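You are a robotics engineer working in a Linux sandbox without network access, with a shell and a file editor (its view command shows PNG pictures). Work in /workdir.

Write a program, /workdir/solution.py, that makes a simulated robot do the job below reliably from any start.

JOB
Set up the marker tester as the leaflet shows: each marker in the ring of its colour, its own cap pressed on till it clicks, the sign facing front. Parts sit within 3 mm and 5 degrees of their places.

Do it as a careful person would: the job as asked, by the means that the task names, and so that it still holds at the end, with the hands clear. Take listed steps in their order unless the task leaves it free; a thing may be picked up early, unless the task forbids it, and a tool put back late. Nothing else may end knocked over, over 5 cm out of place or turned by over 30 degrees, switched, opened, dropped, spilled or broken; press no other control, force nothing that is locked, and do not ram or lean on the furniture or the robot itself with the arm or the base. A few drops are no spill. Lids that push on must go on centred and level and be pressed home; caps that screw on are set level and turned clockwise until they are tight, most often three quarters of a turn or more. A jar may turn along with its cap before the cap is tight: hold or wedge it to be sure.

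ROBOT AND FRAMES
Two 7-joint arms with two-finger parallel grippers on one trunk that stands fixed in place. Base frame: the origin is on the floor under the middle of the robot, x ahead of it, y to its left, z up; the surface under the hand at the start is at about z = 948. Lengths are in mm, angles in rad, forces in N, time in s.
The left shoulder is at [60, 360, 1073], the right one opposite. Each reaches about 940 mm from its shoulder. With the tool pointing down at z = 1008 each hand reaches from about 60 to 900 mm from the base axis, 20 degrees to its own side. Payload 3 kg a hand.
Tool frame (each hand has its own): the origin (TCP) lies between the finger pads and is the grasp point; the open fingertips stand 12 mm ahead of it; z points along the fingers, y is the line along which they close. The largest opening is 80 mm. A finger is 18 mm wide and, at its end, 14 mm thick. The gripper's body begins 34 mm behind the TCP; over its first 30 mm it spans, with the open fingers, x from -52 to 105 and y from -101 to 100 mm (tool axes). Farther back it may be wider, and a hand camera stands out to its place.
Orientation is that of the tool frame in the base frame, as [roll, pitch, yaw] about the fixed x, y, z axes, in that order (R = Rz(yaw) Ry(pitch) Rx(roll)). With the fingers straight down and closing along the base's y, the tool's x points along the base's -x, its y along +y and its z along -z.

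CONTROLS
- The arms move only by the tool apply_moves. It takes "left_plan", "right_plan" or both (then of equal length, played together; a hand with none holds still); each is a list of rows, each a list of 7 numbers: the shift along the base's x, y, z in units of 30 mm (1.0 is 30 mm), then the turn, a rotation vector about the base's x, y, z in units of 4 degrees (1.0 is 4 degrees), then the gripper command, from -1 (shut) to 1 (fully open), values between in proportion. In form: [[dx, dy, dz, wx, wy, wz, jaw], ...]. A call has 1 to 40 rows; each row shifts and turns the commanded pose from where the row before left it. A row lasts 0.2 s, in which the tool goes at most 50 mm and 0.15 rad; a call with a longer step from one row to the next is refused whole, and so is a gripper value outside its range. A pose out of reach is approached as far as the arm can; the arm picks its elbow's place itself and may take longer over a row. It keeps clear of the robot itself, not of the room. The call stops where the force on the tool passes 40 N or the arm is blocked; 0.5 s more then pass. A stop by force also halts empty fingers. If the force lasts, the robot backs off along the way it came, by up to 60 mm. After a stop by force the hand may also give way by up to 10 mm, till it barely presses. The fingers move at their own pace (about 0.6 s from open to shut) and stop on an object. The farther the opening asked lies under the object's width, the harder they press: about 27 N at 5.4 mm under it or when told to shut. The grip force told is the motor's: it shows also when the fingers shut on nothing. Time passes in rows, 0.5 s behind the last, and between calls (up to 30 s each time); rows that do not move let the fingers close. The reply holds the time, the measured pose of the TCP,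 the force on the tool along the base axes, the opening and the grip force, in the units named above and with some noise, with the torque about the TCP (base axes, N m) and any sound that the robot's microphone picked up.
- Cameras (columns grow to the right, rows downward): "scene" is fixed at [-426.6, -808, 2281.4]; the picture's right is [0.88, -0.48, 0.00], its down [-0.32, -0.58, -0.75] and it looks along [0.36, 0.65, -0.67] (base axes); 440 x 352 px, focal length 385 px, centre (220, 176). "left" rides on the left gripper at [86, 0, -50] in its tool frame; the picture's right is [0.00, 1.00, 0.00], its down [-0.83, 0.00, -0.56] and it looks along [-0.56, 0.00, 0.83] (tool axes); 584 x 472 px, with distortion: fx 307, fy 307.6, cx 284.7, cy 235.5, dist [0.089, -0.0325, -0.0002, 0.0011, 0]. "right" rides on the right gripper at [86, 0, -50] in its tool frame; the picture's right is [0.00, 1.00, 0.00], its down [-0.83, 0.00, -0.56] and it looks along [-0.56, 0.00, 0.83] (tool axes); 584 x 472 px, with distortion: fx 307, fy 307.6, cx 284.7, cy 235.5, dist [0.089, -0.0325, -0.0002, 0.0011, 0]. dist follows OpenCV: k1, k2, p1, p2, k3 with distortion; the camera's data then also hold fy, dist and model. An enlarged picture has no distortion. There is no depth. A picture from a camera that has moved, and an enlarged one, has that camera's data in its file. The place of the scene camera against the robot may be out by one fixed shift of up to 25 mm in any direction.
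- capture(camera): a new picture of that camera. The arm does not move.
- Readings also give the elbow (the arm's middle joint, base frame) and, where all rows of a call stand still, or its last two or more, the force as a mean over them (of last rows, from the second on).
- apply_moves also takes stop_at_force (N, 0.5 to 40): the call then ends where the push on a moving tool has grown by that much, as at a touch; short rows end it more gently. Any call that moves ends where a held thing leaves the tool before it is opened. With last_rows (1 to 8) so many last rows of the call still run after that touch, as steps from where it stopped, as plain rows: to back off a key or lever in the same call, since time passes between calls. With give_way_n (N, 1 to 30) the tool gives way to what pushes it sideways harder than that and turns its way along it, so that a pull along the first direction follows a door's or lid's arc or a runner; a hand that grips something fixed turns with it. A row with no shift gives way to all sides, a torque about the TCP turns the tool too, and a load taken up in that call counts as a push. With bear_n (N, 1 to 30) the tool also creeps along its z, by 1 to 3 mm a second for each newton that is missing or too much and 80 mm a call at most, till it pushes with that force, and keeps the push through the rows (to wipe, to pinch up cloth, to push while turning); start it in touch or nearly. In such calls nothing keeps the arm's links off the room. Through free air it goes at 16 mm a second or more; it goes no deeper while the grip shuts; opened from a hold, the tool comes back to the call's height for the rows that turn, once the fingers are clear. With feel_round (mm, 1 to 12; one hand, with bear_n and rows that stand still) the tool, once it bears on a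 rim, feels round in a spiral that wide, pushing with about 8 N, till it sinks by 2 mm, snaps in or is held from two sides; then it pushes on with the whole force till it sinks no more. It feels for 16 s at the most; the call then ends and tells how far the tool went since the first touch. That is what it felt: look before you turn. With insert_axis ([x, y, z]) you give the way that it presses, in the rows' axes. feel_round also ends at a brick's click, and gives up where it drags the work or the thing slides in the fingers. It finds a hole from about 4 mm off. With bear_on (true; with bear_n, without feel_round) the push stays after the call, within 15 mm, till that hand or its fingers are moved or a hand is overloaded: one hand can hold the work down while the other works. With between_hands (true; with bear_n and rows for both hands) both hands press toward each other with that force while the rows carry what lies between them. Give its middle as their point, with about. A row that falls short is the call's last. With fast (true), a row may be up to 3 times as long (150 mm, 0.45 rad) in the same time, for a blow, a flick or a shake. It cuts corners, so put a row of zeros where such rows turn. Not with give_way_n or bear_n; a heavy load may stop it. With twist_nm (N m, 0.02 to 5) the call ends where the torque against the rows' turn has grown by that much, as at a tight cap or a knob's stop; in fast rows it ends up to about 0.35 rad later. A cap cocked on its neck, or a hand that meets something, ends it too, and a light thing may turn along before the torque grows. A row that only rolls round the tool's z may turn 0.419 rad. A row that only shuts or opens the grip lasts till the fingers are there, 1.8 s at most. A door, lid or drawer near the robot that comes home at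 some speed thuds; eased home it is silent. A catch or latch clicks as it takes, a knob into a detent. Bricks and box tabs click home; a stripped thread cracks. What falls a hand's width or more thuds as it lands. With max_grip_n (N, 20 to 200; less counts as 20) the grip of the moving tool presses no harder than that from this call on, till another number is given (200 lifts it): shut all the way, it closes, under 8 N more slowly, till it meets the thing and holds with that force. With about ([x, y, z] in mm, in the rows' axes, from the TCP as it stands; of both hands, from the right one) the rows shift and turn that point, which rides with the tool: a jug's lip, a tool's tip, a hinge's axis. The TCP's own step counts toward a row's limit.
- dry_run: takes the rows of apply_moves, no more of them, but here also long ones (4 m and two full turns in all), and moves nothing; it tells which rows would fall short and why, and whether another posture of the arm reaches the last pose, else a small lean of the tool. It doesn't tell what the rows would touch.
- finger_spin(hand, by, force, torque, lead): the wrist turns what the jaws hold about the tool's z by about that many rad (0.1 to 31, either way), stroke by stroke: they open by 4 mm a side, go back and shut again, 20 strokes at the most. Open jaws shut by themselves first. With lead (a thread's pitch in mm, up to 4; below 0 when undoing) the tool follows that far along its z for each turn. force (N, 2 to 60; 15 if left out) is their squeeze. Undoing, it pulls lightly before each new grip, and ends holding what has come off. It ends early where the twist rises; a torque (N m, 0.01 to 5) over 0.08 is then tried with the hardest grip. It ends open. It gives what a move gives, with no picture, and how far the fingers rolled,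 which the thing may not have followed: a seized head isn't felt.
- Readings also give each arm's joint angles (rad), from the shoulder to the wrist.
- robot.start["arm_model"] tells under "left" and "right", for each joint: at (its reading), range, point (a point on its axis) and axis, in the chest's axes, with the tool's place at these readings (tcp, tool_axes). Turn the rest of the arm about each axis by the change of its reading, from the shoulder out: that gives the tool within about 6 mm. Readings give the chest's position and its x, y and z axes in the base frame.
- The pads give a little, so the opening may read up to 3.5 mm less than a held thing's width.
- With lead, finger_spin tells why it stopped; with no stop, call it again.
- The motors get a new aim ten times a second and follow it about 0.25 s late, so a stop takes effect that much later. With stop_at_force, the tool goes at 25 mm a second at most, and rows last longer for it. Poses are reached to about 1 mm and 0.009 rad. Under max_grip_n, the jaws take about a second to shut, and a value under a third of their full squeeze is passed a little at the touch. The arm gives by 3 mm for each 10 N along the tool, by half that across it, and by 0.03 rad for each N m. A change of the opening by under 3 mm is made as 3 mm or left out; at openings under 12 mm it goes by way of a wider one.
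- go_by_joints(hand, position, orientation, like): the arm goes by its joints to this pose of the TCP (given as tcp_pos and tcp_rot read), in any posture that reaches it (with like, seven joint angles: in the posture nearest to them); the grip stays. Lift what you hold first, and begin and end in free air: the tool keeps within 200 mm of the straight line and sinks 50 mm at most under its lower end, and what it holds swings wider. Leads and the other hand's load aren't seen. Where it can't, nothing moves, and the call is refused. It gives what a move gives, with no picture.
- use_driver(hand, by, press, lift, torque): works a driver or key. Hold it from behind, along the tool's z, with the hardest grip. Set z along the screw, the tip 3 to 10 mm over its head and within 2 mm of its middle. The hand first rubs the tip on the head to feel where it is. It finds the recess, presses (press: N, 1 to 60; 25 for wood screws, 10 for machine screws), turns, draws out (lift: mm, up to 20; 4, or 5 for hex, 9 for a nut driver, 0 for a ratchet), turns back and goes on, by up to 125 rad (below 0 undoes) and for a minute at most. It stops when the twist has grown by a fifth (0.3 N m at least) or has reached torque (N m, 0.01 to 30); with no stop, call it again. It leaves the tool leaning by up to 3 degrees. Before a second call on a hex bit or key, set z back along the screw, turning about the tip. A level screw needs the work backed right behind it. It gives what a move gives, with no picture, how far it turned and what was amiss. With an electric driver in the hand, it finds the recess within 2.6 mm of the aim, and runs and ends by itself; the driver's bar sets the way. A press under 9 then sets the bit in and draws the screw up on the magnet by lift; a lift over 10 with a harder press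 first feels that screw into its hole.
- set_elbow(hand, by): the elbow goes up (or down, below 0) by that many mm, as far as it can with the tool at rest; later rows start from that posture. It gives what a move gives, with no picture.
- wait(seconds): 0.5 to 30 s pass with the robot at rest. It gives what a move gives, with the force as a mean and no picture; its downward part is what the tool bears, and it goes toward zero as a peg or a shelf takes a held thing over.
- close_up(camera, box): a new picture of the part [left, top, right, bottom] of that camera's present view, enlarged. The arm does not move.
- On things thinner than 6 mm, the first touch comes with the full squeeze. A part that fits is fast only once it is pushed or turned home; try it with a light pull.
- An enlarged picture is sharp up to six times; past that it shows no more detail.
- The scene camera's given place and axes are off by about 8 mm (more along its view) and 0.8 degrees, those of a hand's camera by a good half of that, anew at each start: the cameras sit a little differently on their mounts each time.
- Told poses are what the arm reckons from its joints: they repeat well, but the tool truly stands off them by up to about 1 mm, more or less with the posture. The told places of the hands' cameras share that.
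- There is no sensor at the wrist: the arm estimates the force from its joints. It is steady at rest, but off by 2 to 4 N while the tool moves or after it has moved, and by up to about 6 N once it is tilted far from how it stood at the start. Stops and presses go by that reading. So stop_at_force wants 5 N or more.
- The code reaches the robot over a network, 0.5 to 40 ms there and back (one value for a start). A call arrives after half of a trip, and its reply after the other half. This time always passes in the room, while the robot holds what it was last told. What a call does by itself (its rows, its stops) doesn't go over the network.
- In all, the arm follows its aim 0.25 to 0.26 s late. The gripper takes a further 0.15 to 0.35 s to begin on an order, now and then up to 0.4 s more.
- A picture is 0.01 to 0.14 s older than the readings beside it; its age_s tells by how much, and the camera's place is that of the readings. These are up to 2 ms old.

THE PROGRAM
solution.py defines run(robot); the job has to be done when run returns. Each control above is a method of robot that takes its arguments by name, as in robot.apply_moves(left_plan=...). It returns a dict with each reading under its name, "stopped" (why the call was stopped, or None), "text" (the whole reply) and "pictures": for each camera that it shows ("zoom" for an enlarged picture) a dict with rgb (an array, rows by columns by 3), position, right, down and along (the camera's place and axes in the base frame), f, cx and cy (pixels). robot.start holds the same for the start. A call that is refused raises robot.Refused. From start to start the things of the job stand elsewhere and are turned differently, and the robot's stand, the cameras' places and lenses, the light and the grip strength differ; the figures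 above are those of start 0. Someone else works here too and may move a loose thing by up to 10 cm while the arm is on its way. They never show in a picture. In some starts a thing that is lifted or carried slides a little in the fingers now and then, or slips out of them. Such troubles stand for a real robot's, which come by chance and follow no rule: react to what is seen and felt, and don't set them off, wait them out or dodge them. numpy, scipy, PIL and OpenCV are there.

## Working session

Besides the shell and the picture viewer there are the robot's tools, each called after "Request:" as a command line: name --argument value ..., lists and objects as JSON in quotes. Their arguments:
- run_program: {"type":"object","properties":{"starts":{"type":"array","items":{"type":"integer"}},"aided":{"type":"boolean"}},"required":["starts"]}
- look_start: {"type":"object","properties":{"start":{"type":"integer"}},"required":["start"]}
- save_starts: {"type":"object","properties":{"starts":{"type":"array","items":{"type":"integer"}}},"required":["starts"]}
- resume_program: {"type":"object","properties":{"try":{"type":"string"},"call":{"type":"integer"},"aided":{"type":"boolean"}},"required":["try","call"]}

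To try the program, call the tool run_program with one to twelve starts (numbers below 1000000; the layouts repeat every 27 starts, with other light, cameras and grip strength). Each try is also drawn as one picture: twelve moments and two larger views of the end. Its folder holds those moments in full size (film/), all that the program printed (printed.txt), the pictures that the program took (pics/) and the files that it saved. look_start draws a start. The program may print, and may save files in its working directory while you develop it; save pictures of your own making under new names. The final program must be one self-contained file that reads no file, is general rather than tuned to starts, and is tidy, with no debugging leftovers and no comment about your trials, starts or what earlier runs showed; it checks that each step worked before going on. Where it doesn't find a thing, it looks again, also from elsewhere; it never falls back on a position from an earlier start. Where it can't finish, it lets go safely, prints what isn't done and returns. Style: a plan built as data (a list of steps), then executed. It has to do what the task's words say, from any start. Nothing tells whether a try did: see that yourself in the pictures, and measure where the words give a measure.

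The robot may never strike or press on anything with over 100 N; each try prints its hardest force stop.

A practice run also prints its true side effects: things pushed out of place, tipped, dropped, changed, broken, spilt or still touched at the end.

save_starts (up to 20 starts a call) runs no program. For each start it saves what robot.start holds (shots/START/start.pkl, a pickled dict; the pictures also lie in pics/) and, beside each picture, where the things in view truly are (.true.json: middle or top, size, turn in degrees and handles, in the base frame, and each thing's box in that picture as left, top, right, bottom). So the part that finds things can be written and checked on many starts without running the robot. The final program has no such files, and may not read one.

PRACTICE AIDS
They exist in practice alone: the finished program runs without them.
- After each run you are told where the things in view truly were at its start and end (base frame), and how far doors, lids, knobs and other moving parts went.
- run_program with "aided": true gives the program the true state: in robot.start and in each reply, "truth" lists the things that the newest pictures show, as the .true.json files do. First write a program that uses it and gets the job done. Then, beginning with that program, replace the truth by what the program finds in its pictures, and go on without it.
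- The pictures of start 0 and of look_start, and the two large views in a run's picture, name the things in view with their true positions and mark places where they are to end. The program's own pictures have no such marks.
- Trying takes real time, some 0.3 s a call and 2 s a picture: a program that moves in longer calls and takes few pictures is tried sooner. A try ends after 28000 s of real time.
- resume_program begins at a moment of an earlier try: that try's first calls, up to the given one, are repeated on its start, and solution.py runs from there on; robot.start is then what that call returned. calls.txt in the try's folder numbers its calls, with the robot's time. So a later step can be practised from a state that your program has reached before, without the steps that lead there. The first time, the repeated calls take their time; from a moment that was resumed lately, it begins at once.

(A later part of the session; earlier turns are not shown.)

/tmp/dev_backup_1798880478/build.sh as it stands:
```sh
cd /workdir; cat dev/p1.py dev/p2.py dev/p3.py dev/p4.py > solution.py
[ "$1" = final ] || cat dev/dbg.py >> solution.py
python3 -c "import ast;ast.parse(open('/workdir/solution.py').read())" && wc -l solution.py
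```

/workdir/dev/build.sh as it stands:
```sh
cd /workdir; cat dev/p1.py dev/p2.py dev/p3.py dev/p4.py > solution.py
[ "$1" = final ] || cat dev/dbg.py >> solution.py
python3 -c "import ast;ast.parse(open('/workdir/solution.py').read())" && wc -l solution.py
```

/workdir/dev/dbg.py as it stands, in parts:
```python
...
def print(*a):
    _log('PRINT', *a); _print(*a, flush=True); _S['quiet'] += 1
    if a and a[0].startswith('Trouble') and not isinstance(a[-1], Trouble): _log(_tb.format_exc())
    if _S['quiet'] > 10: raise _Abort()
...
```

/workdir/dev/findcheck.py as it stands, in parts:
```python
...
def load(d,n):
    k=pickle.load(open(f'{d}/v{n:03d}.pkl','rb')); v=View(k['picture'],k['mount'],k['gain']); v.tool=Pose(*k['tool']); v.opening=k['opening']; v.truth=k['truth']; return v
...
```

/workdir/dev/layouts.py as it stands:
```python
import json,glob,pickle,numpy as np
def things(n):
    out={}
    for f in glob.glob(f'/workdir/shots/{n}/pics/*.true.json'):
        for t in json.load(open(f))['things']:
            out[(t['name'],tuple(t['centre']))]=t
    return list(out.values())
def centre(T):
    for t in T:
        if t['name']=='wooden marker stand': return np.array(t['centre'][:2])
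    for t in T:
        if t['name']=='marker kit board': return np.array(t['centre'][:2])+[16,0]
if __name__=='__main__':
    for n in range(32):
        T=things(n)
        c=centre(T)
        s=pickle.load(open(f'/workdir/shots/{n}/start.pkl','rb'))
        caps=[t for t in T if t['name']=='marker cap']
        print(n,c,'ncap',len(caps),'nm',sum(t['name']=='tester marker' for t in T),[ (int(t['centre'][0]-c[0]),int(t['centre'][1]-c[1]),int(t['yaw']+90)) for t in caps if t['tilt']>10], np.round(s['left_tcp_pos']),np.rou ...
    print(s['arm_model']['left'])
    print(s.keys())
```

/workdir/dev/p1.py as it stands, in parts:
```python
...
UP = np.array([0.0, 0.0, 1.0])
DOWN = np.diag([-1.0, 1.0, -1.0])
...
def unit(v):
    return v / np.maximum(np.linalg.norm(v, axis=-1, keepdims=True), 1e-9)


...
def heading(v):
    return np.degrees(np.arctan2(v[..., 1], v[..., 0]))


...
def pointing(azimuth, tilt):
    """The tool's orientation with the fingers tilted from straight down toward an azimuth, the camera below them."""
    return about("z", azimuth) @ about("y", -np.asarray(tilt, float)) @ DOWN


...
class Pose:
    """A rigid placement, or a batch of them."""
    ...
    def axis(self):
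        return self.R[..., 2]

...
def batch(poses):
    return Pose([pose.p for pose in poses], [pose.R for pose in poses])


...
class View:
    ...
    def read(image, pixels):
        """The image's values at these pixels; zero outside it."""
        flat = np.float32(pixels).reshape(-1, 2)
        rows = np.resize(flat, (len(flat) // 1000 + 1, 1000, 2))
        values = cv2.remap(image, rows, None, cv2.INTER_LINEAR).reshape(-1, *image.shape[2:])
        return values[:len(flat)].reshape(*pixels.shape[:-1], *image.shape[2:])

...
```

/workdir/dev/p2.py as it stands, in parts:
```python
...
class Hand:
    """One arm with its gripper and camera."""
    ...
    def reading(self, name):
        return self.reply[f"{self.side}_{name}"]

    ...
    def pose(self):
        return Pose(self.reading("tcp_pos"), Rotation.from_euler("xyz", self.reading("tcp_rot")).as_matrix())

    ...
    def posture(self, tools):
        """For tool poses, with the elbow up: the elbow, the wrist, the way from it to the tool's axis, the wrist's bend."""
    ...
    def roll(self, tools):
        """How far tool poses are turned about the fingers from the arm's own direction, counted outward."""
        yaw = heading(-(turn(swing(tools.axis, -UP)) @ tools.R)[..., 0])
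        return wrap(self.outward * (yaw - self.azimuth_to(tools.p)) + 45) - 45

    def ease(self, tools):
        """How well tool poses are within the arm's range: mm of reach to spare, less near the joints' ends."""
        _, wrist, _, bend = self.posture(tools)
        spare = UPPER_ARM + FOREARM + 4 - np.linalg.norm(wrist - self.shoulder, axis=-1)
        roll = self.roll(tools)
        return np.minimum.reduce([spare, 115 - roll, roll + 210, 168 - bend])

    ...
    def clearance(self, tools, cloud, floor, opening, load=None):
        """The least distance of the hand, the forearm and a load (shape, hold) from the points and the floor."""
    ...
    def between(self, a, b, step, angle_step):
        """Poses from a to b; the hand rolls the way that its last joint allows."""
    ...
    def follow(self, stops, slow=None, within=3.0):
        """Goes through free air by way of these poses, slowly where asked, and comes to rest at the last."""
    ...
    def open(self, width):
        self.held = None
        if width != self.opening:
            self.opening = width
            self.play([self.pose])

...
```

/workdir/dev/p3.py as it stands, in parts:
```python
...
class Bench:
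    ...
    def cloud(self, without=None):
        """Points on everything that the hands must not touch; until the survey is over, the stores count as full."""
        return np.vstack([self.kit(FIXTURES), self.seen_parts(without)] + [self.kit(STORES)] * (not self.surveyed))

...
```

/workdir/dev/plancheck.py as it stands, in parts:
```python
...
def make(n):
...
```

```bash
cd /workdir; grep -n "sight_held_rod" -B0 -A14 runs/022_start29/log.txt | sed 's/  */ /g' | awk '/\[ *(150|494|501) /' | cut -c1-170; cat dev/held.py dev/mont.py; ls runs/022_start56/film
```

```text
139:[ 150 180] sight_held_rod pad at 81.9
140-[ 150 181] fit f75 v[31] purple q0.75 m0.50 shift [-0.2 -0.5 -0.3] turn [-0.3 0.2 0. ]
141-[ 150 181] fit f76 v[31] purple q0.51 m0.57 shift [-0.2 -0.1 -0.9] turn [ 0.2 0.3 -0. ]
142-[ 150 181] fit f77 v[31] purple q0.63 m0.53 shift [ 1.2 -0.3 -0.3] turn [-0.1 -0.5 0. ]
143-[ 150 181] fit f78 v[31] purple q0.51 m0.58 shift [-0.5 -0.4 -0.5] turn [-0.1 0.3 -0. ]
144-[ 150 181] fit f79 v[31] purple q0.36 m0.73 shift [0. 0.1 0.6] turn [ 0. -0. 0.]
145-[ 150 181] fit f80 v[31] purple q0.47 m0.67 shift [-0.4 0.1 0.4] turn [ 0.2 0.2 -0. ]
146-[ 150 181] fit f81 v[31] purple q0.37 m0.73 shift [-0.3 0.4 -0.5] turn [ 0.3 0.2 -0. ]
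147-[ 150 181] fit f82 v[31] purple q0.39 m0.73 shift [-0.2 -0.3 0.1] turn [-0.2 0. -0. ]
148-[ 150 181] fit f83 v[31] purple q0.76 m0.47 shift [ 0.9 -0.3 -1.2] turn [-0.1 -0.4 0. ]
149-[ 150 181] fit f84 v[31] purple q0.37 m0.71 shift [0.3 0.6 0.3] turn [ 0.5 -0.3 0. ]
150-[ 150 181] fit f85 v[31] purple q0.33 m0.74 shift [ 0. 0.5 -0. ] turn [ 0.4 -0. 0. ]
151-[ 150 181] fit f86 v[31] purple q0.66 m0.35 shift [0.1 0.6 0.2] turn [-0. 0. -0.]
152:[ 150 181] sight_held_rod -> goal off [0.1 0.6 0.2] held purple marker at [ 750.5 10.2 1105.4] tilt 5.1 head 3 err [-0.5 0.2 3.4] (tilt 1 yaw 16.0) pad at 96.3
319:[ 494 572] sight_held_rod pad at 77.9
320-[ 494 573] fit f142 v[60] red q0.80 m0.40 shift [-1.7 -0.9 -1.1] turn [-0.7 1. 0. ]
321-[ 494 573] fit f143 v[60] red q0.86 m0.27 shift [-0.2 -0.7 -0.4] turn [-0.4 0.1 0. ]
322-[ 494 573] fit f144 v[60] red q1.00 m0.01 shift [0. 1.4 0. ] turn [-0.1 -0. -0. ]
323:[ 494 573] sight_held_rod -> goal off [0. 1.4 0. ] held red marker at [ 706.7 62.2 1102.1] tilt 4.9 head -34 err [ 1.7 -0.8 1.1] (tilt 0 yaw -9.0) pad at 76.0
326:[ 501 582] sight_held_rod pad at 76.0
327-[ 501 582] fit f145 v[61] red q0.84 m0.32 shift [ 0.1 -0.3 0. ] turn [-0.3 -0.1 0. ]
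328-[ 501 582] fit f146 v[61] red q1.00 m0.01 shift [-0.2 1.4 -0.1] turn [-0. 0.1 0. ]
329:[ 501 582] sight_held_rod -> goal off [-0.2 1.4 -0.1] held red marker at [ 707.5 63.6 1100. ] tilt 0.2 head 96 err [ 2.5 -1.4 1. ] (tilt 5 yaw -9.0) pad at 75.9
exec(open('/workdir/dev/off.py').read())
import re
def held_cases(runs):
    out=[]
    for run in runs:
        L=open(f'/workdir/runs/{run}/log.txt').read().split('\n'); last=None
        for l in L:
            m=re.search(r'fit f\d+ v\[(\d+)\] (\w+)',l)
            if m: last=int(m.group(1)),m.group(2)
            m=re.search(r'held (\w+) (marker|cap) at \[([^\]]*)\]',l) or re.search(r'the (\w+) (marker|cap) is not seen in the fingers()',l)
            if m:
                v=load(f'/workdir/runs/{run}/v%03d.pkl'%last[0]); shape=MARKER if m.group(2)=='marker' else CAP
                c=[t for t in v.truth if t['name']==('tester marker' if shape is MARKER else 'marker cap')]
                if not c: continue
                t=min(c,key=lambda t:np.linalg.norm(np.array(t['centre'])-v.tool.p))
                out.append((run,last[0],v,Part(shape,m.group(1)),t))
    return out
def true_guess(part,t):
    return Pose(np.array(t['centre'],float)-UP*(63.5 if part.shape is MARKER else 23.2))
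import sys,cv2,numpy as np
# mont.py out cols scale rot files...
out,cols,sc,rot=sys.argv[1],int(sys.argv[2]),float(sys.argv[3]),int(sys.argv[4])
ims=[]
for f in sys.argv[5:]:
    im=cv2.imread(f)
    if rot: im=im[::-1,::-1]
    im=cv2.resize(im,(int(584*sc),int(474*sc)),interpolation=cv2.INTER_AREA if sc<1 else cv2.INTER_CUBIC)
    im=(255*(im/255.)**0.75).astype(np.uint8)
    cv2.putText(im,f.split('/')[-1][:-4],(4,14),0,.5,(0,255,255),1)
    ims.append(im)
while len(ims)%cols: ims.append(0*ims[0])
cv2.imwrite(out,np.vstack([np.hstack(ims[i:i+cols]) for i in range(0,len(ims),cols)]))
00_0s.png
01_27s.png
02_56s.png
03_78s.png
04_102s.png
05_128s.png
06_180s.png
07_228s.png
08_295s.png
09_366s.png
10_477s.png
11_575s.png
```

```bash
cd /workdir/runs/022_start29; python3 ../../dev/mont.py /tmp/m.jpg 3 1 0 f075.jpg f083.jpg f086.jpg f142.jpg f143.jpg f145.jpg
```

```text
(no output)
```

View /tmp/m.jpg

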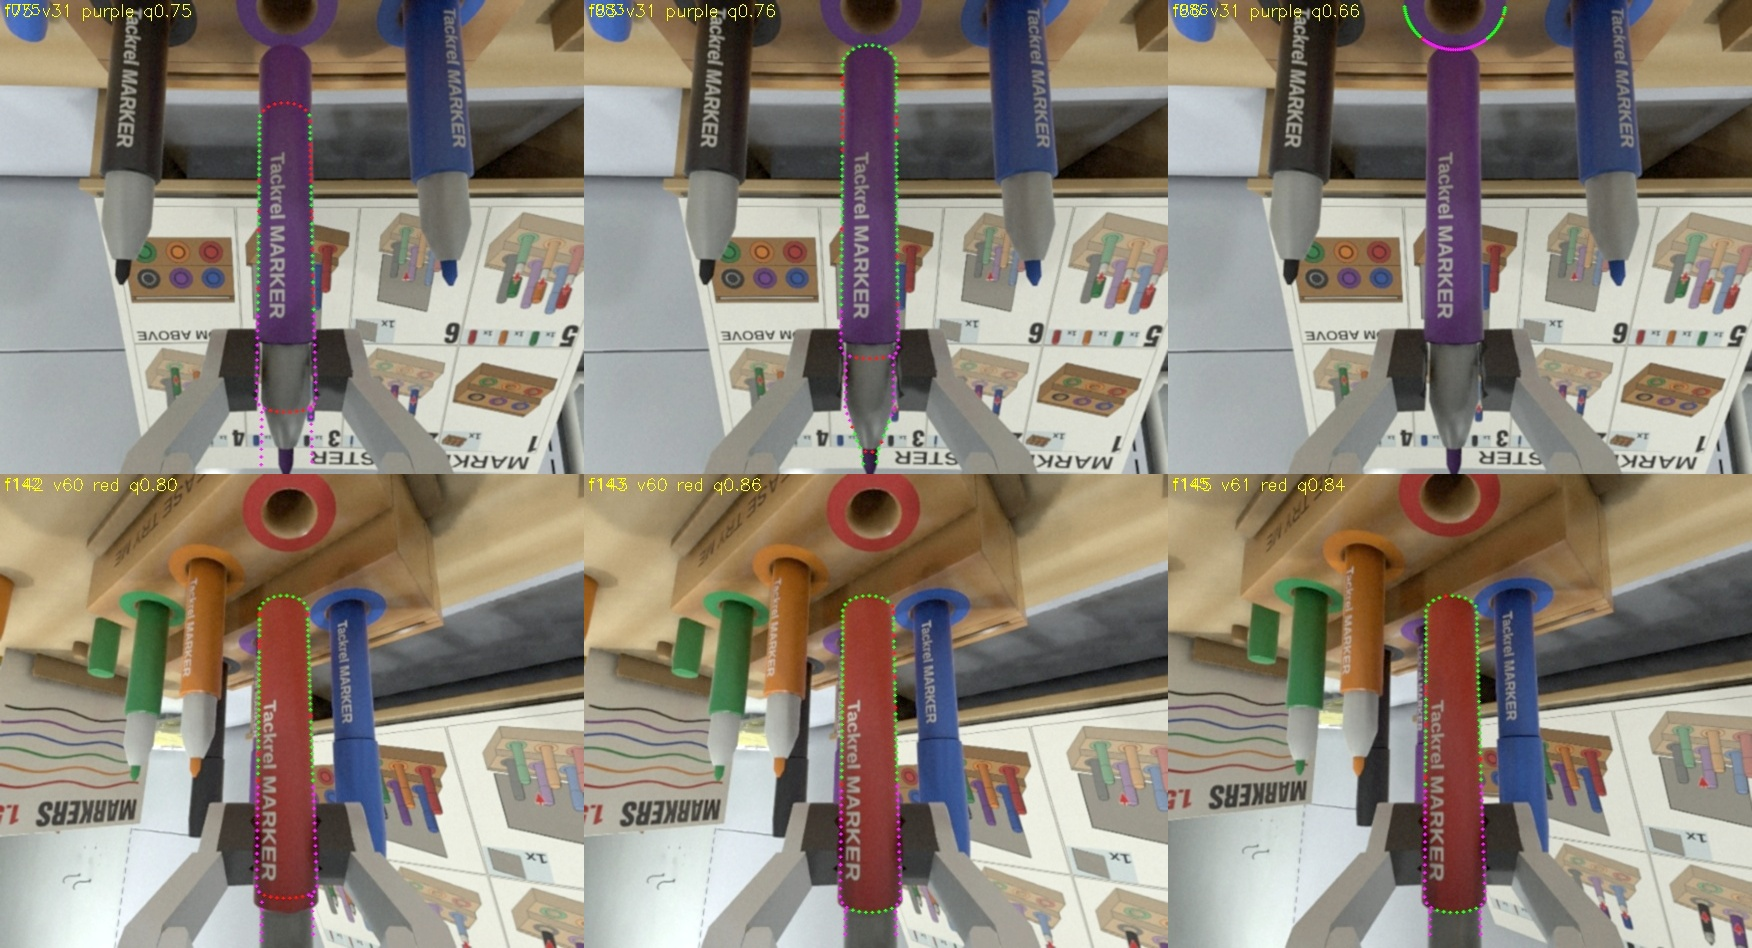

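View /workdir/runs/022_start56/film/06_180s.png

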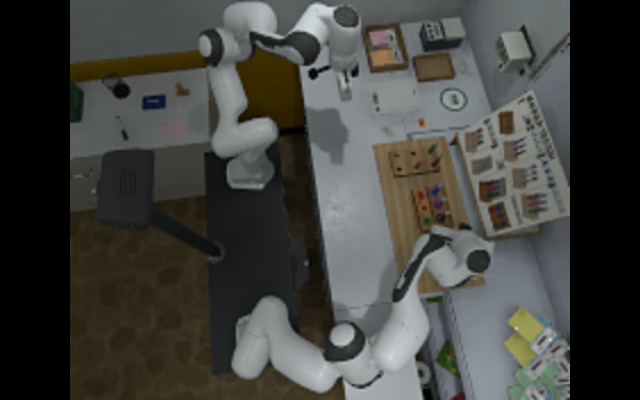

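```bash
cd /workdir; for d in runs/022_start*; do echo -n "$d: "; grep -h "accept -> (np.True_, '[a-z]* marker" $d/log.txt | awk '{t=$2; if ($1!="[") t=substr($1,2); if (t+0>75) print}' | grep -v "10[35][0-9]\.[0-9]\] tilt\|1029\.\|1049\." | sed "s/.*err //; s/(tilt.*//; s/  */ /g" | tr -d '\n'; echo; done; grep -n "red marker" runs/022_start29/log.txt | head -5 | cut -c1-170;  grep -n -B3 "red marker at . 793.7" runs/022_start29/log.txt | cut -c1-170; grep -n -B2 "purple marker at . 722.8" runs/022_start29/log.txt | cut -c1-170
cat > solution.py <<'E'
import numpy as np, cv2
def run(robot):
    s = robot.start
    print({k: s[k] for k in s if k.startswith('right_')})
    r = robot.capture(camera='right')
    r = robot.close_up(camera='scene', box=[290, 170, 400, 260])
    rows = [[0.9, -1.1, -0.2, 0, 0, 0, 1]] * 6
    robot.apply_moves(left_plan=rows)
    robot.apply_moves(left_plan=[[0, -0.6, -0.35, -1.3, -0.8, 0, 1]] * 10)
    r = robot.capture(camera='left')
    print(r['left_tcp_pos'], r['left_tcp_rot'])
E
```

```text
runs/022_start29: [ 1.3 -1.6 -0.5] [ 2.8 -0.9 -0.8] [ 1.1 -0.5 -0.6] [ 3.8 -1.8 -0.8] [ 2.9 -1.9 -0.5] [ 3.2 -0.2 -0.7] [ 1.8 -0.3 -0.3] [ 2.2 -0.5 -0.1] [ 2.8 -0.8 -0.7] [-1.3 -0.3 0.3] [-0.3 0.2 0.3] [-0.1 -0.6 0.3] [-0.1 -0.3 0.3] [ 3.1 -0.5 0.1] [ 2.9 -0.9 -0.2] [ 3.7 -1.8 -0.3] [-0.6 -0.4 0.3] [-0.5 -0.3 0.3] 
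runs/022_start40: [-0.1 -0. 0.5] [ 0.6 -0.2 0.6] [0. 0. 0.7] [ 0.6 -0.4 0.6] [ 0.7 -0.5 0.5] [-0.3 0.4 0.6] [-0.2 -0.2 0.6] [-0.4 -0.1 0.7] [ 0.4 -0.1 0.7] [ 0.1 -0. 0.5] [-0.9 0.4 0.6] [0.4 0. 0.5] 
runs/022_start56: [-0.1 -0.4 1.9] [-0.5 -0.2 2. ] [-0.2 -0. 2.1] [-0.8 -0.2 2.2] [ 0.4 -0.5 2.1] [-1. 0. 2.3] [-0.6 -0.2 2. ] [-0.4 -0. 1.7] [-0.5 0.1 1.9] [ 0. -0.2 2. ] [-1.4 0.1 2.1] [-0.8 -0. 2. ] 
runs/022_start57: [ 0.5 -0.4 1.5] [ 0.7 -0.3 1.6] [ 0.4 -0.1 1.5] [-0.1 -0.2 1.6] [ 0. -0.4 1.7] [-0.3 0.2 1.9] [-0.2 -0.1 1.4] [-0.1 0.1 1.4] [0.2 0. 1.5] [0.5 0.1 1. ] [-0.3 0.3 1.7] [-0.9 0.4 1.8] [0.5 0.1 0. ] [-0.5 0.3 1.5] [0.1 0. 1. ] 
runs/022_start58: [0.4 0.2 0.1] [0.5 0.1 0.3] [-0.4 0.5 0.4] [-0.1 0.3 0.4] [ 0.9 -0.1 0.4] [-0.3 0.6 0.7] [-1.2 0.1 0.2] [-0.2 0.2 -0. ] [-0.3 -0.2 0.2] [-0.3 -0.1 0. ] [-0.1 -0.4 0.3] [ 0.2 -0.1 0.4] [-1.2 0.1 0.7] [-0.9 0.2 0.3] 
runs/022_start61: [ 0.5 -0.5 0.6] [ 0.3 -0.4 0.8] [ 0.4 -0.2 0.6] [-0.3 -0.1 0.8] [ 0.2 -0.5 0.9] [-0.4 0.1 1. ] [-0.2 -0.2 0.6] [-0.1 -0.3 0.5] [-0.1 -0.2 0.8] [ 0. -0.3 0.7] [-0.9 -0.2 0.8] [-0.8 0.1 0.8] 
runs/022_start62: [ 1.2 -0.8 0.1] [ 1.2 -0.5 0.6] [ 1.1 -0.3 0.5] [ 1. -0.6 0.4] [ 1.4 -0.9 0.5] [0.4 0.1 0.9] [ 1.4 -0.4 0.8] [ 1.7 -0.4 0.4] [ 1.5 -0.2 0.8] [-0. -0.2 0.7] [0.2 0. 0.8] [ 1.8 -0.2 0.7] [ 0.3 -0.1 1. ] [ 1.2 -0.8 0.6] 
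runs/022_start64: [ 0.6 -0.5 0.6] [ 0.8 -0.4 0.5] [ 0.6 -0.2 0.6] [ 0.5 -0.5 0.7] [ 0.1 -0.4 1.1] [0.1 0.1 0.8] [ 0. -0. 0.7] [ 0.3 -0.3 0.5] [ 0.5 -0.3 0.7] [-0.5 0.1 1. ] [-0.2 -0.1 0.7] [ 0.3 -0.3 0.7] 
runs/022_start68: [-1. -0. 1.2] [-0.6 -0.1 1.1] [ -3.3 0.8 -23.8] [ -3.1 1. -23.8] [-0.4 0.3 0.8] [-0.2 -0.2 1.2] [-1.4 0.4 0.9] [-1.1 0.4 0.9] 
runs/022_start70: [ 0.1 -0.4 1.4] [ 0.3 -0.2 1.6] [ 0.2 -0. 1.4] [ 0. -0.4 1.6] [-0.1 -0.4 1.7] [-0.4 0.2 1.8] [-0.1 -0.1 1.3] [ 0. -0.2 1.4] [0.2 0.3 1.6] [-0.6 -0.2 1.7] [-0.9 0.4 1.7] [-0.3 0.2 1.4] 
91:[   82  101]    accept -> (np.True_, 'red marker at [ 793.8  183.2 1021.2] tilt 0.3 head 36 err [ 3.8 -1.8 -0.8] (tilt 0 yaw 0.0)')
313:[  473  553] put_in_place red marker call 319
314:[  473  553]    choose_transfer -> red marker final=True left cost 5.4 open 30 pick [ 792.1  184.  1038.5] az -30 tilt 40 place [ 706.6   62.6 1047.1] az -40 tilt 40
316:[  482  560]    accept -> (np.True_, 'red marker at [ 793.7  183.2 1021.7] tilt 0.1 head -86 err [ 3.7 -1.8 -0.3] (tilt 0 yaw 0.0)')
323:[  494  573]    sight_held_rod -> goal off [0.  1.4 0. ] held red marker at [ 706.7   62.2 1102.1] tilt 4.9 head -34 err [ 1.7 -0.8  1.1] (tilt 0 yaw -9.0) pad at 76.
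313-[  473  553] put_in_place red marker call 319
314-[  473  553]    choose_transfer -> red marker final=True left cost 5.4 open 30 pick [ 792.1  184.  1038.5] az -30 tilt 40 place [ 706.6   62.6 1047.1] az -40 tilt 40
315-[  482  560]       fit f141 v[59] red q0.76 m0.47 shift [0.2 0.5 0.1] turn [ 0.2 -0.2 -0. ]
316:[  482  560]    accept -> (np.True_, 'red marker at [ 793.7  183.2 1021.7] tilt 0.1 head -86 err [ 3.7 -1.8 -0.3] (tilt 0 yaw 0.0)')
79-[   82   97]       fit f46 v[22, 23] purple q0.13 m0.90 shift [0.  3.4 1.9] turn [ 0.9 -0.   0. ]
80-[   82   97]       fit f47 v[22, 23] purple q0.00 m1.00 shift [0. 0. 0.] turn [0. 0. 0.]
81:[   82   97]    accept -> (np.True_, 'purple marker at [ 722.8  244.1 1021.2] tilt 0.9 head 146 err [ 2.8 -0.9 -0.8] (tilt 0 yaw 0.0)')
--
134-[  135  164]    choose_transfer -> purple marker final=True left cost 8.2 open 30 pick [ 720.6  245.1 1041.8] az -20 tilt 46 place [ 751.9    9.7 1070.4] az 0 tilt 45
135-[  140  169]       fit f74 v[30] purple q0.66 m0.50 shift [0.1 0.3 0.1] turn [ 0.2 -0.1 -0. ]
136:[  140  169]    accept -> (np.True_, 'purple marker at [ 722.8  244.2 1021.3] tilt 0.9 head 163 err [ 2.8 -0.8 -0.7] (tilt 0 yaw 0.0)')
```

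Request:
resume_program --try "022_start56" --call 170 --aided true

```text
start 56: the program crashed; ended at 184 s after 5 calls; force stops 0; side effects: marker sign is still touched; picture: runs/023_start56/film.png
truly, at the start (base frame, mm): tester marker middle [790.0, 185.0, 1022.0], turned -90.0 degrees; tester marker middle [720.0, 185.0, 1022.0], turned -90.0 degrees; tester marker middle [790.0, 245.0, 1022.0], turned -90.0 degrees; tester marker middle [650.0, 185.0, 1022.0], turned -90.0 degrees; tester marker middle [720.0, 245.0, 1022.0], turned -90.0 degrees; tester marker middle [650.0, 245.0, 1022.0], turned -90.0 degrees; marker sign middle [755.0, -271.0, 1046.0], turned 180.0 degrees; marker cap middle [790.0, -205.0, 982.0], turned -90.0 degrees; marker cap middle [650.0, -145.0, 982.0], turned -90.0 degrees; marker cap middle [720.0, -145.0, 982.0], turned -90.0 degrees; marker cap middle [793.0, -125.0, 969.0], turned 51.0 degrees; marker cap middle [650.0, -205.0, 982.0], turned -90.0 degrees; marker cap middle [720.0, -205.0, 982.0], turned -90.0 degrees; marker kit board middle [725.0, 10.0, 965.0], turned -90.0 degrees; wooden marker stand middle [741.0, 10.0, 986.0], turned -90.0 degrees
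truly, at the end (base frame, mm): tester marker middle [790.0, 185.0, 1022.0], turned -90.0 degrees; tester marker middle [720.0, 185.0, 1022.0], turned -90.0 degrees; tester marker middle [790.0, 245.0, 1022.0], turned -90.0 degrees; tester marker middle [754.0, 62.0, 1050.0], turned -101.0 degrees; tester marker middle [754.0, 10.0, 1050.0], turned -70.0 degrees; tester marker middle [754.0, -42.0, 1050.0], turned -99.0 degrees; marker sign middle [755.0, -273.0, 1046.0], turned -180.0 degrees; marker cap middle [790.0, -205.0, 982.0], turned -90.0 degrees; marker cap middle [650.0, -145.0, 982.0], turned -90.0 degrees; marker cap middle [720.0, -145.0, 982.0], turned -90.0 degrees; marker cap middle [795.0, -123.0, 968.0], turned 53.0 degrees; marker cap middle [650.0, -205.0, 982.0], turned -90.0 degrees; marker cap middle [720.0, -205.0, 982.0], turned -90.0 degrees; wooden marker stand middle [741.0, 10.0, 986.0], turned -90.0 degrees; marker kit board middle [725.0, 10.0, 965.0], turned -90.0 degrees; marker tester riser middle [989.0, 70.0, 993.0], turned -90.0 degrees
truly, parts that move: kitchen scale tare button slides from 0 (shut) to 2 (open) mm: -0 at the start, -0 to -0 on the way, -0 at the end
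{'right_tcp_pos': [789.7, -110.4, 1037.7], 'right_tcp_rot': [-3.126, 0.532, -1.999], 'right_contact_force': [-1.1, -1.9, -1.3], 'right_moment': [0.19, -0.22, 0.01], 'right_opening': 58.0, 'right_grip_force': 0.0, 'right_joint angles': [-0.543, 0.958, 1.161, 1.461, -0.607, 0.833, -0.585], 'right_elbow': [337.1, -437.9, 1228.0]}
Traceback (most recent call last):
  File "solution.py", line 11, in run
    print(r['left_tcp_pos'], r['left_tcp_rot'])
          ~^^^^^^^^^^^^^^^^
KeyError: 'left_tcp_pos'
```

```bash
cd /workdir; sh dev/build.sh; ls runs/023_start56/pics; cd runs/023_start56/pics; python3 ../../../dev/mont.py /tmp/m.jpg 3 1 0 $(ls *.png | tail -3)
```

```text
1688 solution.py
198_right.json
198_right.png
199_zoom.json
199_zoom.png
202_left.json
202_left.png
```

View /tmp/m.jpg

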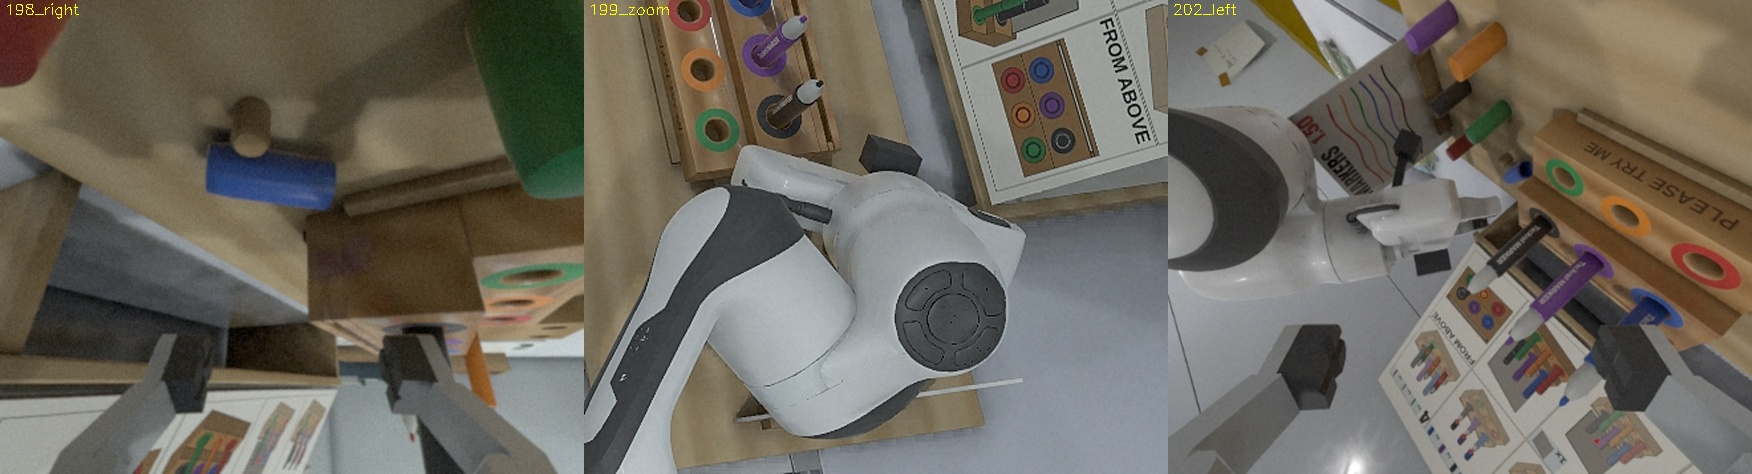

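```bash
cd /workdir; cat > dev/swivel.py <<'E'
import sys,re,glob; sys.argv=['x']
exec(open('/workdir/dev/plancheck.py').read().split("if __name__")[0])
np.set_printoptions(precision=2,suppress=True,linewidth=200)
num=lambda s:np.array([float(x) for x in re.findall(r'-?\d+\.?\d*',s)])
D=[]
for f in sorted(glob.glob('/workdir/runs/02[02]_start*/log.txt')):
    n=int(f.split('start')[1].split('/')[0])%27; b=make(n); H={'left':b.left,'right':b.right}; tr=None
    for l in open(f):
        if m:=re.search(r'look -> v\d+ (\w+) (\[.*?\]) az (\S+) tilt (\S+) elbow (\[.*?\])',l):
            D.append((H[m[1]],Pose(num(m[2]),pointing(float(m[3]),float(m[4]))),num(m[5]),'look',f))
        if m:=re.search(r'final=\w+ (\w+) cost.*pick (\[.*?\]) az (\S+) tilt (\S+) place',l): tr=m
        if tr and (m:=re.search(r'grip -> opening \S+ at (\[.*?\]) off .* elbow (\[.*?\])',l)):
            D.append((H[tr[1]],Pose(num(m[1]),pointing(float(tr[3]),float(tr[4]))),num(m[2]),'grip',f))
def swivel(h,T,e):
    _,w,_,_=h.posture(T); line=unit(w-h.shoulder); up=unit(UP-line*line[2]); side=np.cross(up,line)*h.outward
    v=e-h.shoulder; return np.degrees(np.arctan2(v@side,v@up)),-np.degrees(np.arcsin(T.axis@side)),line,side
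if __name__=='__main__':
  for s in ('left','right'):
    X=[];Y=[]
    for h,T,e,k,f in D:
        if h.side!=s: continue
        sw,lean,line,side=swivel(h,T,e); X.append([1,lean,h.outward*heading(line),h.roll(T),h.ease(T)]); Y.append(sw)
    X=np.array(X);Y=np.array(Y); print(s,len(Y),'swivel pct',np.percentile(Y,[0,1,10,50,90,99,100]))
    for cols in ([0,1],[0,1,2],[0,1,2,3],[0,1,2,3,4]):
        c=np.linalg.lstsq(X[:,cols],Y,rcond=None)[0]; r=Y-X[:,cols]@c; print(cols,c,'res',r.std().round(1),np.percentile(r,[0,1,10,90,99,100]))
    for lo in range(-50,50,10):
        k=(X[:,1]>=lo)&(X[:,1]<lo+10)
        if k.any(): print('  lean',lo,k.sum(),np.percentile(Y[k],[0,10,50,90,100]).round())
  b=make(2); T=Pose((789.7,-110.4,1037.7),Rotation.from_euler('xyz',[-3.126,0.532,-1.999]).as_matrix())
  print(b.right.posture(T), swivel(b.right,T,np.array([337.1,-437.9,1228]))[:2], b.right.clearance(batch([T]),b.cloud(),959,58))
E
python3 dev/swivel.py
```

```text
left 635 swivel pct [-49.98 -42.42 -21.5    0.05  26.06  73.43  81.65]
[0, 1] [0.8  0.16] res 20.2 [-49.44 -41.86 -23.22  23.23  71.83  80.59]
[0, 1, 2] [4.69 0.03 0.21] res 20.1 [-48.1  -40.92 -23.94  23.66  70.42  81.06]
[0, 1, 2, 3] [ 3.47 -0.05  0.19 -0.06] res 19.9 [-45.92 -39.72 -23.84  23.55  71.26  79.78]
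[0, 1, 2, 3, 4] [-0.61 -0.08  0.17 -0.07  0.04] res 19.9 [-45.75 -39.13 -24.12  23.38  70.79  78.79]
  lean -40 1 [-19. -19. -19. -19. -19.]
  lean -30 20 [-3. -2. -0.  0.  1.]
  lean -20 15 [-50. -42.  -7.   5.  36.]
  lean -10 181 [-43. -16.   0.  14.  81.]
  lean 0 298 [-49. -24.  -0.  23.  82.]
  lean 10 72 [-26. -10.   3.  37.  78.]
  lean 20 48 [-24. -23.  -8.  41.  57.]
right 479 swivel pct [-69.07 -60.52 -29.88   4.53  22.18  60.5   70.98]
[0, 1] [3.57 0.21] res 20.3 [-66.23 -58.75 -31.18  20.96  56.98  63.6 ]
[0, 1, 2] [ 0.68  0.24 -0.11] res 20.3 [-68.04 -57.44 -31.4   20.26  57.29  65.87]
[0, 1, 2, 3] [ 1.44  0.08 -0.1  -0.12] res 19.2 [-65.61 -58.82 -28.48  18.13  43.14  65.69]
[0, 1, 2, 3, 4] [ 7.23  0.08 -0.03 -0.13 -0.06] res 19.1 [-64.66 -58.76 -28.94  17.54  40.68  66.28]
  lean -40 38 [-69. -58.   4.  17.  33.]
  lean -30 37 [-61. -23.  11.  30.  58.]
  lean -20 98 [-60. -31.   4.  10.  28.]
  lean -10 163 [-47. -25.   1.  21.  66.]
  lean 0 109 [-47. -33.   7.  28.  64.]
  lean 10 9 [-3. -2.  6. 68. 71.]
  lean 20 22 [ 3.  4. 15. 20. 37.]
  lean 30 3 [-2. -2. -0. -0. -0.]
(array([ 290.51, -296.19, 1296.12]), array([ 657.42, -195.52, 1198.48]), array([ 0.97, -0.1 ,  0.2 ]), np.float64(46.73185960958963)) (np.float64(55.28153948775255), np.float64(22.264002351373847)) [17.19]
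```

```bash
cd /workdir; cat dev/p1.py dev/p2.py > solution.py; cat >> solution.py <<'E'

np.set_printoptions(precision=2, suppress=True, linewidth=200)
def swivel(h):
    T = h.pose; _, w, _, _ = h.posture(T); line = unit(w - h.shoulder); up = unit(UP - line * line[2]); side = np.cross(up, line) * h.outward
    v = h.reading('elbow') - h.shoulder
    return np.degrees(np.arctan2(v @ side, v @ up))
def show(h, what):
    print('%-14s t%.1f sw %4.0f dz %4.0f p %s q %s' % (what, h.reply['time'], swivel(h), h.posture(h.pose)[0][2] - h.reading('elbow')[2], h.pose.p, np.array(h.reading('joint angles'))))
def run(robot):
    h = Hand(robot, 'right')
    print(robot.start['arm_model']['right']['range'])
    def up(by):
        h.reply = robot.set_elbow(hand='right', by=by); show(h, 'elbow %d' % by)
        return h.reply['text']
    show(h, 'start')
    a = Pose((621, -25, 1200), pointing(-30, 31)); b = Pose((790, -120, 1130), pointing(64, 30))
    h.follow([a], [False]); show(h, 'a')
    print(up(200)[:500])
    for p in h.between(a, b, 60, 20): h.follow([p], [True], within=10); show(h, 'step')
    up(200); up(20); up(-40); up(30)
    h.follow([Pose((700, -150, 1130), pointing(-60, 40))], [False]); show(h, 'c')
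    up(200)
    h.follow([Pose((600, 50, 1050), pointing(0, -40))], [False]); show(h, 'd')
    up(200)
    h.follow([Pose((600, 50, 1050), pointing(150, -40))], [False]); show(h, 'e')
    up(200)
    h.follow([Pose(h.shoulder + (370, -50, 200), DOWN)], [False]); show(h, 'rest')
    up(200)
    h.reply = robot.go_by_joints(hand='right', position=h.reading('tcp_pos'), orientation=h.reading('tcp_rot'), like=robot.start['right_joint angles']); show(h, 'joints')
    print(h.reply['text'][:400])
E
```

```text
(no output)
```

Request:
run_program --starts '[3]' --aided true

```text
start 3: the program crashed; ended at 33 s after 18 calls; force stops 0; side effects: none; picture: runs/024_start3/film.png
truly, at the start (base frame, mm): tester marker middle [790.0, 285.0, 1022.0], turned -90.0 degrees; tester marker middle [720.0, 285.0, 1022.0], turned -90.0 degrees; tester marker middle [790.0, 345.0, 1022.0], turned -90.0 degrees; tester marker middle [650.0, 285.0, 1022.0], turned -90.0 degrees; tester marker middle [720.0, 345.0, 1022.0], turned -90.0 degrees; tester marker middle [650.0, 345.0, 1022.0], turned -90.0 degrees; marker sign middle [755.0, -172.0, 1046.0], turned 180.0 degrees; marker cap middle [790.0, -105.0, 982.0], turned -90.0 degrees; marker cap middle [650.0, -45.0, 982.0], turned -90.0 degrees; marker cap middle [720.0, -45.0, 982.0], turned -90.0 degrees; marker cap middle [790.0, -45.0, 982.0], turned -90.0 degrees; marker cap middle [650.0, -105.0, 982.0], turned -90.0 degrees; marker cap middle [720.0, -105.0, 982.0], turned -90.0 degrees
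truly, at the end (base frame, mm): tester marker middle [779.0, 265.0, 1022.0], turned -95.0 degrees; tester marker middle [709.0, 270.0, 1022.0], turned -95.0 degrees; tester marker middle [784.0, 325.0, 1022.0], turned -95.0 degrees; tester marker middle [640.0, 277.0, 1022.0], turned -95.0 degrees; tester marker middle [715.0, 330.0, 1022.0], turned -95.0 degrees; tester marker middle [645.0, 337.0, 1022.0], turned -95.0 degrees; marker sign middle [707.0, -188.0, 1046.0], turned 175.0 degrees; marker cap middle [747.0, -124.0, 982.0], turned -95.0 degrees; marker cap middle [612.0, -53.0, 982.0], turned -95.0 degrees; marker cap middle [682.0, -59.0, 982.0], turned -95.0 degrees; marker cap middle [752.0, -64.0, 982.0], turned -95.0 degrees; marker cap middle [607.0, -112.0, 982.0], turned -95.0 degrees; marker cap middle [677.0, -118.0, 982.0], turned -95.0 degrees; wooden marker stand middle [716.0, 94.0, 986.0], turned -95.0 degrees; marker kit board middle [700.0, 95.0, 965.0], turned -95.0 degrees; back panel middle [590.0, -91.0, 768.0], turned 180.0 degrees
p_pos: [467.2, 266.6, 1316.1]
left_tcp_rot: [3.141, 0.0, 3.142]
left_contact_force: [0.2, 0.1, -0.2]
left_moment: [0.07, -0.03, 0.01]
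left_opening: 80.2
left_grip_force: 0.1
left_joint angles: [0.103, -0.387, 0.091, 1.84, 0.035, 1.688, 0.19]
left_elbow: [15.9, 356.8, 1396.9]
right_tcp_pos: [621.4, -25.2, 1199.9]
right_tcp_rot: [3.14, 0.541, 2.62]
right_contact_force: [-0.3, 0.0, 1.0]
right_moment: [-0.09, -0.02, -0.02]
right_opening: 80.2
right_grip_force: 0.1
right_joint angles
step           t5.1 sw    3 dz    1 p [ 644.8  -38.8 1190. ] q [ 0.36  0.17  0.26  1.64 -0.48  1.1   1.07]
step           t7.0 sw    3 dz    1 p [ 669.7  -52.4 1180.2] q [ 0.29  0.2   0.26  1.64 -0.36  1.02  0.74]
step           t8.7 sw    5 dz    1 p [ 693.2  -65.9 1170.3] q [ 0.21  0.24  0.28  1.62 -0.23  0.95  0.39]
step           t10.4 sw    6 dz    1 p [ 717.2  -79.  1159.7] q [ 0.13  0.3   0.32  1.58 -0.11  0.92  0.05]
step           t12.1 sw    9 dz    2 p [ 742.5  -93.1 1149.6] q [ 0.04  0.37  0.37  1.52  0.    0.91 -0.29]
step           t14.0 sw   12 dz    3 p [ 765.6 -105.9 1140. ] q [-0.05  0.45  0.43  1.45  0.1   0.92 -0.62]
step           t15.7 sw   18 dz    5 p [ 789.7 -120.7 1130. ] q [-0.13  0.55  0.5   1.34  0.17  0.96 -0.92]
elbow 200      t16.6 sw   18 dz    5 p [ 789.6 -120.5 1130.1] q [-0.13  0.55  0.5   1.34  0.17  0.96 -0.92]
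elbow 20       t17.4 sw   18 dz    5 p [ 789.6 -120.5 1130.1] q [-0.13  0.55  0.5   1.34  0.17  0.96 -0.92]
elbow -40      t18.9 sw   48 dz   42 p [ 789.8 -120.1 1130.5] q [-0.5   0.8   1.11  1.33 -0.39  0.99 -0.65]
elbow 30       t20.1 sw   31 dz   17 p [ 789.7 -120.3 1130.7] q [-0.34  0.64  0.81  1.34 -0.07  0.95 -0.8 ]
c              t26.2 sw    5 dz    1 p [ 700.4 -148.8 1132. ] q [ 0.33  0.35  0.2   1.54 -0.8   1.35  1.79]
elbow 200      t27.0 sw    5 dz    0 p [ 700.3 -148.8 1132. ] q [ 0.33  0.35  0.2   1.54 -0.79  1.35  1.79]
Traceback (most recent call last):
  File "solution.py", line 800, in run
    h.follow([Pose((600, 50, 1050), pointing(0, -40))], [False]); show(h, 'd')
    ~~~~~~~~^^^^^^^^^^^^^^^^^^^^^^^^^^^^^^^^^^^^^^^^^^^^^^^^^^^^
  File "solution.py", line 718, in follow
    raise Trouble(f"the {self.side} hand did not get where it was sent")
<run_path>.Trouble: the right hand did not get where it was sent
```

```bash
cd /workdir; head -12 runs/024_start3/printed.txt | cut -c1-300; python3 - <<'E'
import pickle
s=pickle.load(open('/workdir/shots/2/start.pkl','rb'))
for k,v in s['arm_model']['left'].items(): print(k,v)
E
```

```text
[[-2.86234, 2.86234], [-1.72788, 1.72788], [-2.86234, 2.86234], [0.10472, 3.03687], [-2.86234, 2.86234], [-0.57596, 3.12414], [-3.64774, 2.07694]]
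start          t0.0 sw   -2 dz    0 p [ 500.7 -143.1 1314.4] q [ 0.33 -0.16  0.11  1.63  0.02  1.68  0.44]
a              t2.5 sw    3 dz    1 p [ 621.5  -25.1 1199.4] q [ 0.43  0.16  0.26  1.64 -0.59  1.2   1.38]
elbow 200      t3.4 sw    3 dz    1 p [ 621.4  -25.2 1199.9] q [ 0.43  0.16  0.26  1.64 -0.59  1.2   1.38]
time: 3.4
left_tcp_pos: [467.2, 266.6, 1316.1]
left_tcp_rot: [3.141, 0.0, 3.142]
left_contact_force: [0.2, 0.1, -0.2]
left_moment: [0.07, -0.03, 0.01]
left_opening: 80.2
left_grip_force: 0.1
left_joint angles: [0.103, -0.387, 0.091, 1.84, 0.035, 1.688, 0.19]
at [0.26738, -0.15167, 0.08517, 1.77657, 0.01257, 1.51477, 0.35273]
range [[-2.86234, 2.86234], [-1.72788, 1.72788], [-2.86234, 2.86234], [0.10472, 3.03687], [-2.86234, 2.86234], [-0.57596, 3.12414], [-3.64774, 2.07694]]
point [[60.0, 360.0, 0.0], [60.0, 360.0, 0.0], [14.0, 372.6, 312.4], [90.5, 344.4, 324.8], [454.4, 210.1, 386.2], [454.4, 210.1, 386.2], [537.2, 179.8, 279.3]]
axis [[0.0, 0.0, -1.0], [0.2642, 0.9645, 0.0], [0.1457, -0.0399, -0.9885], [0.3443, 0.9388, 0.0128], [-0.9377, 0.3431, 0.0546], [0.3437, 0.9391, 0.0003], [-0.0014, 0.0003, 1.0]]
slides [False, False, False, False, False, False, False]
tcp [537.4, 179.8, 179.3]
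tool_axes [[-1.0, -0.0019, -0.0014], [-0.0019, 1.0, -0.0003], [0.0014, -0.0003, -1.0]]
```

```bash
cd /workdir; sh dev/build.sh; grep -n "red q\|purple q" runs/022_start29/log.txt | sed -n 1,14p | cut -c1-140; cd runs/022_start29; python3 - <<'E'
import cv2,numpy as np
a=cv2.imread('f141.jpg');b=cv2.imread('f074.jpg')
import re
L=open('log.txt').read()
n=[int(m[1]) for m in re.finditer(r'fit f(\d+) v\[22, 23\] red',L)][0]
c=cv2.imread('f%03d.jpg'%n)
cv2.imwrite('/tmp/m.jpg',np.vstack([np.hstack([a,b]),c]))
E
```

```text
1688 solution.py
45:[   72   83]       fit f20 v[20, 21] purple q0.83 m0.32 shift [-1.4  1.5  0.2] turn [ 0.1 -0.2 -0. ]
46:[   72   83]       fit f21 v[20, 21] purple q0.38 m0.74 shift [ 0.1  4.1 -2.4] turn [5.3 0.1 0. ]
47:[   72   84]       fit f22 v[20, 21] purple q0.39 m0.74 shift [ 0.2 -3.3 -3.3] turn [-4.5  0.1 -0. ]
48:[   72   84]       fit f23 v[20, 21] purple q0.00 m1.00 shift [0. 0. 0.] turn [0. 0. 0.]
55:[   72   85]       fit f28 v[20, 21] red q0.83 m0.33 shift [ 0.9  0.9 -0.3] turn [-0.1 -0.3 -0. ]
56:[   72   85]       fit f29 v[20, 21] red q0.33 m0.74 shift [ 0.4  1.9 -0. ] turn [ 2.1 -1.2 -0. ]
57:[   72   85]       fit f30 v[20, 21] red q0.37 m0.73 shift [-0.3  1.1 -6.1] turn [1.4 0.4 0. ]
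58:[   72   85]       fit f31 v[20, 21] red q0.00 m1.00 shift [0. 0. 0.] turn [0. 0. 0.]
77:[   82   96]       fit f44 v[22, 23] purple q0.73 m0.41 shift [ 2.7 -0.1 -1.1] turn [-0.5 -0.8 -0. ]
78:[   82   96]       fit f45 v[22, 23] purple q0.13 m0.89 shift [ 0.4 -0.9 -0. ] turn [-1.1 -0.3  0. ]
79:[   82   97]       fit f46 v[22, 23] purple q0.13 m0.90 shift [0.  3.4 1.9] turn [ 0.9 -0.   0. ]
80:[   82   97]       fit f47 v[22, 23] purple q0.00 m1.00 shift [0. 0. 0.] turn [0. 0. 0.]
87:[   82   99]       fit f52 v[22, 23] red q0.84 m0.25 shift [ 0.5 -0.7 -1.1] turn [-0.2  0.2  0. ]
88:[   82  100]       fit f53 v[22, 23] red q0.12 m0.93 shift [-0.   9.6  0.6] turn [6.8 0.  0. ]
```

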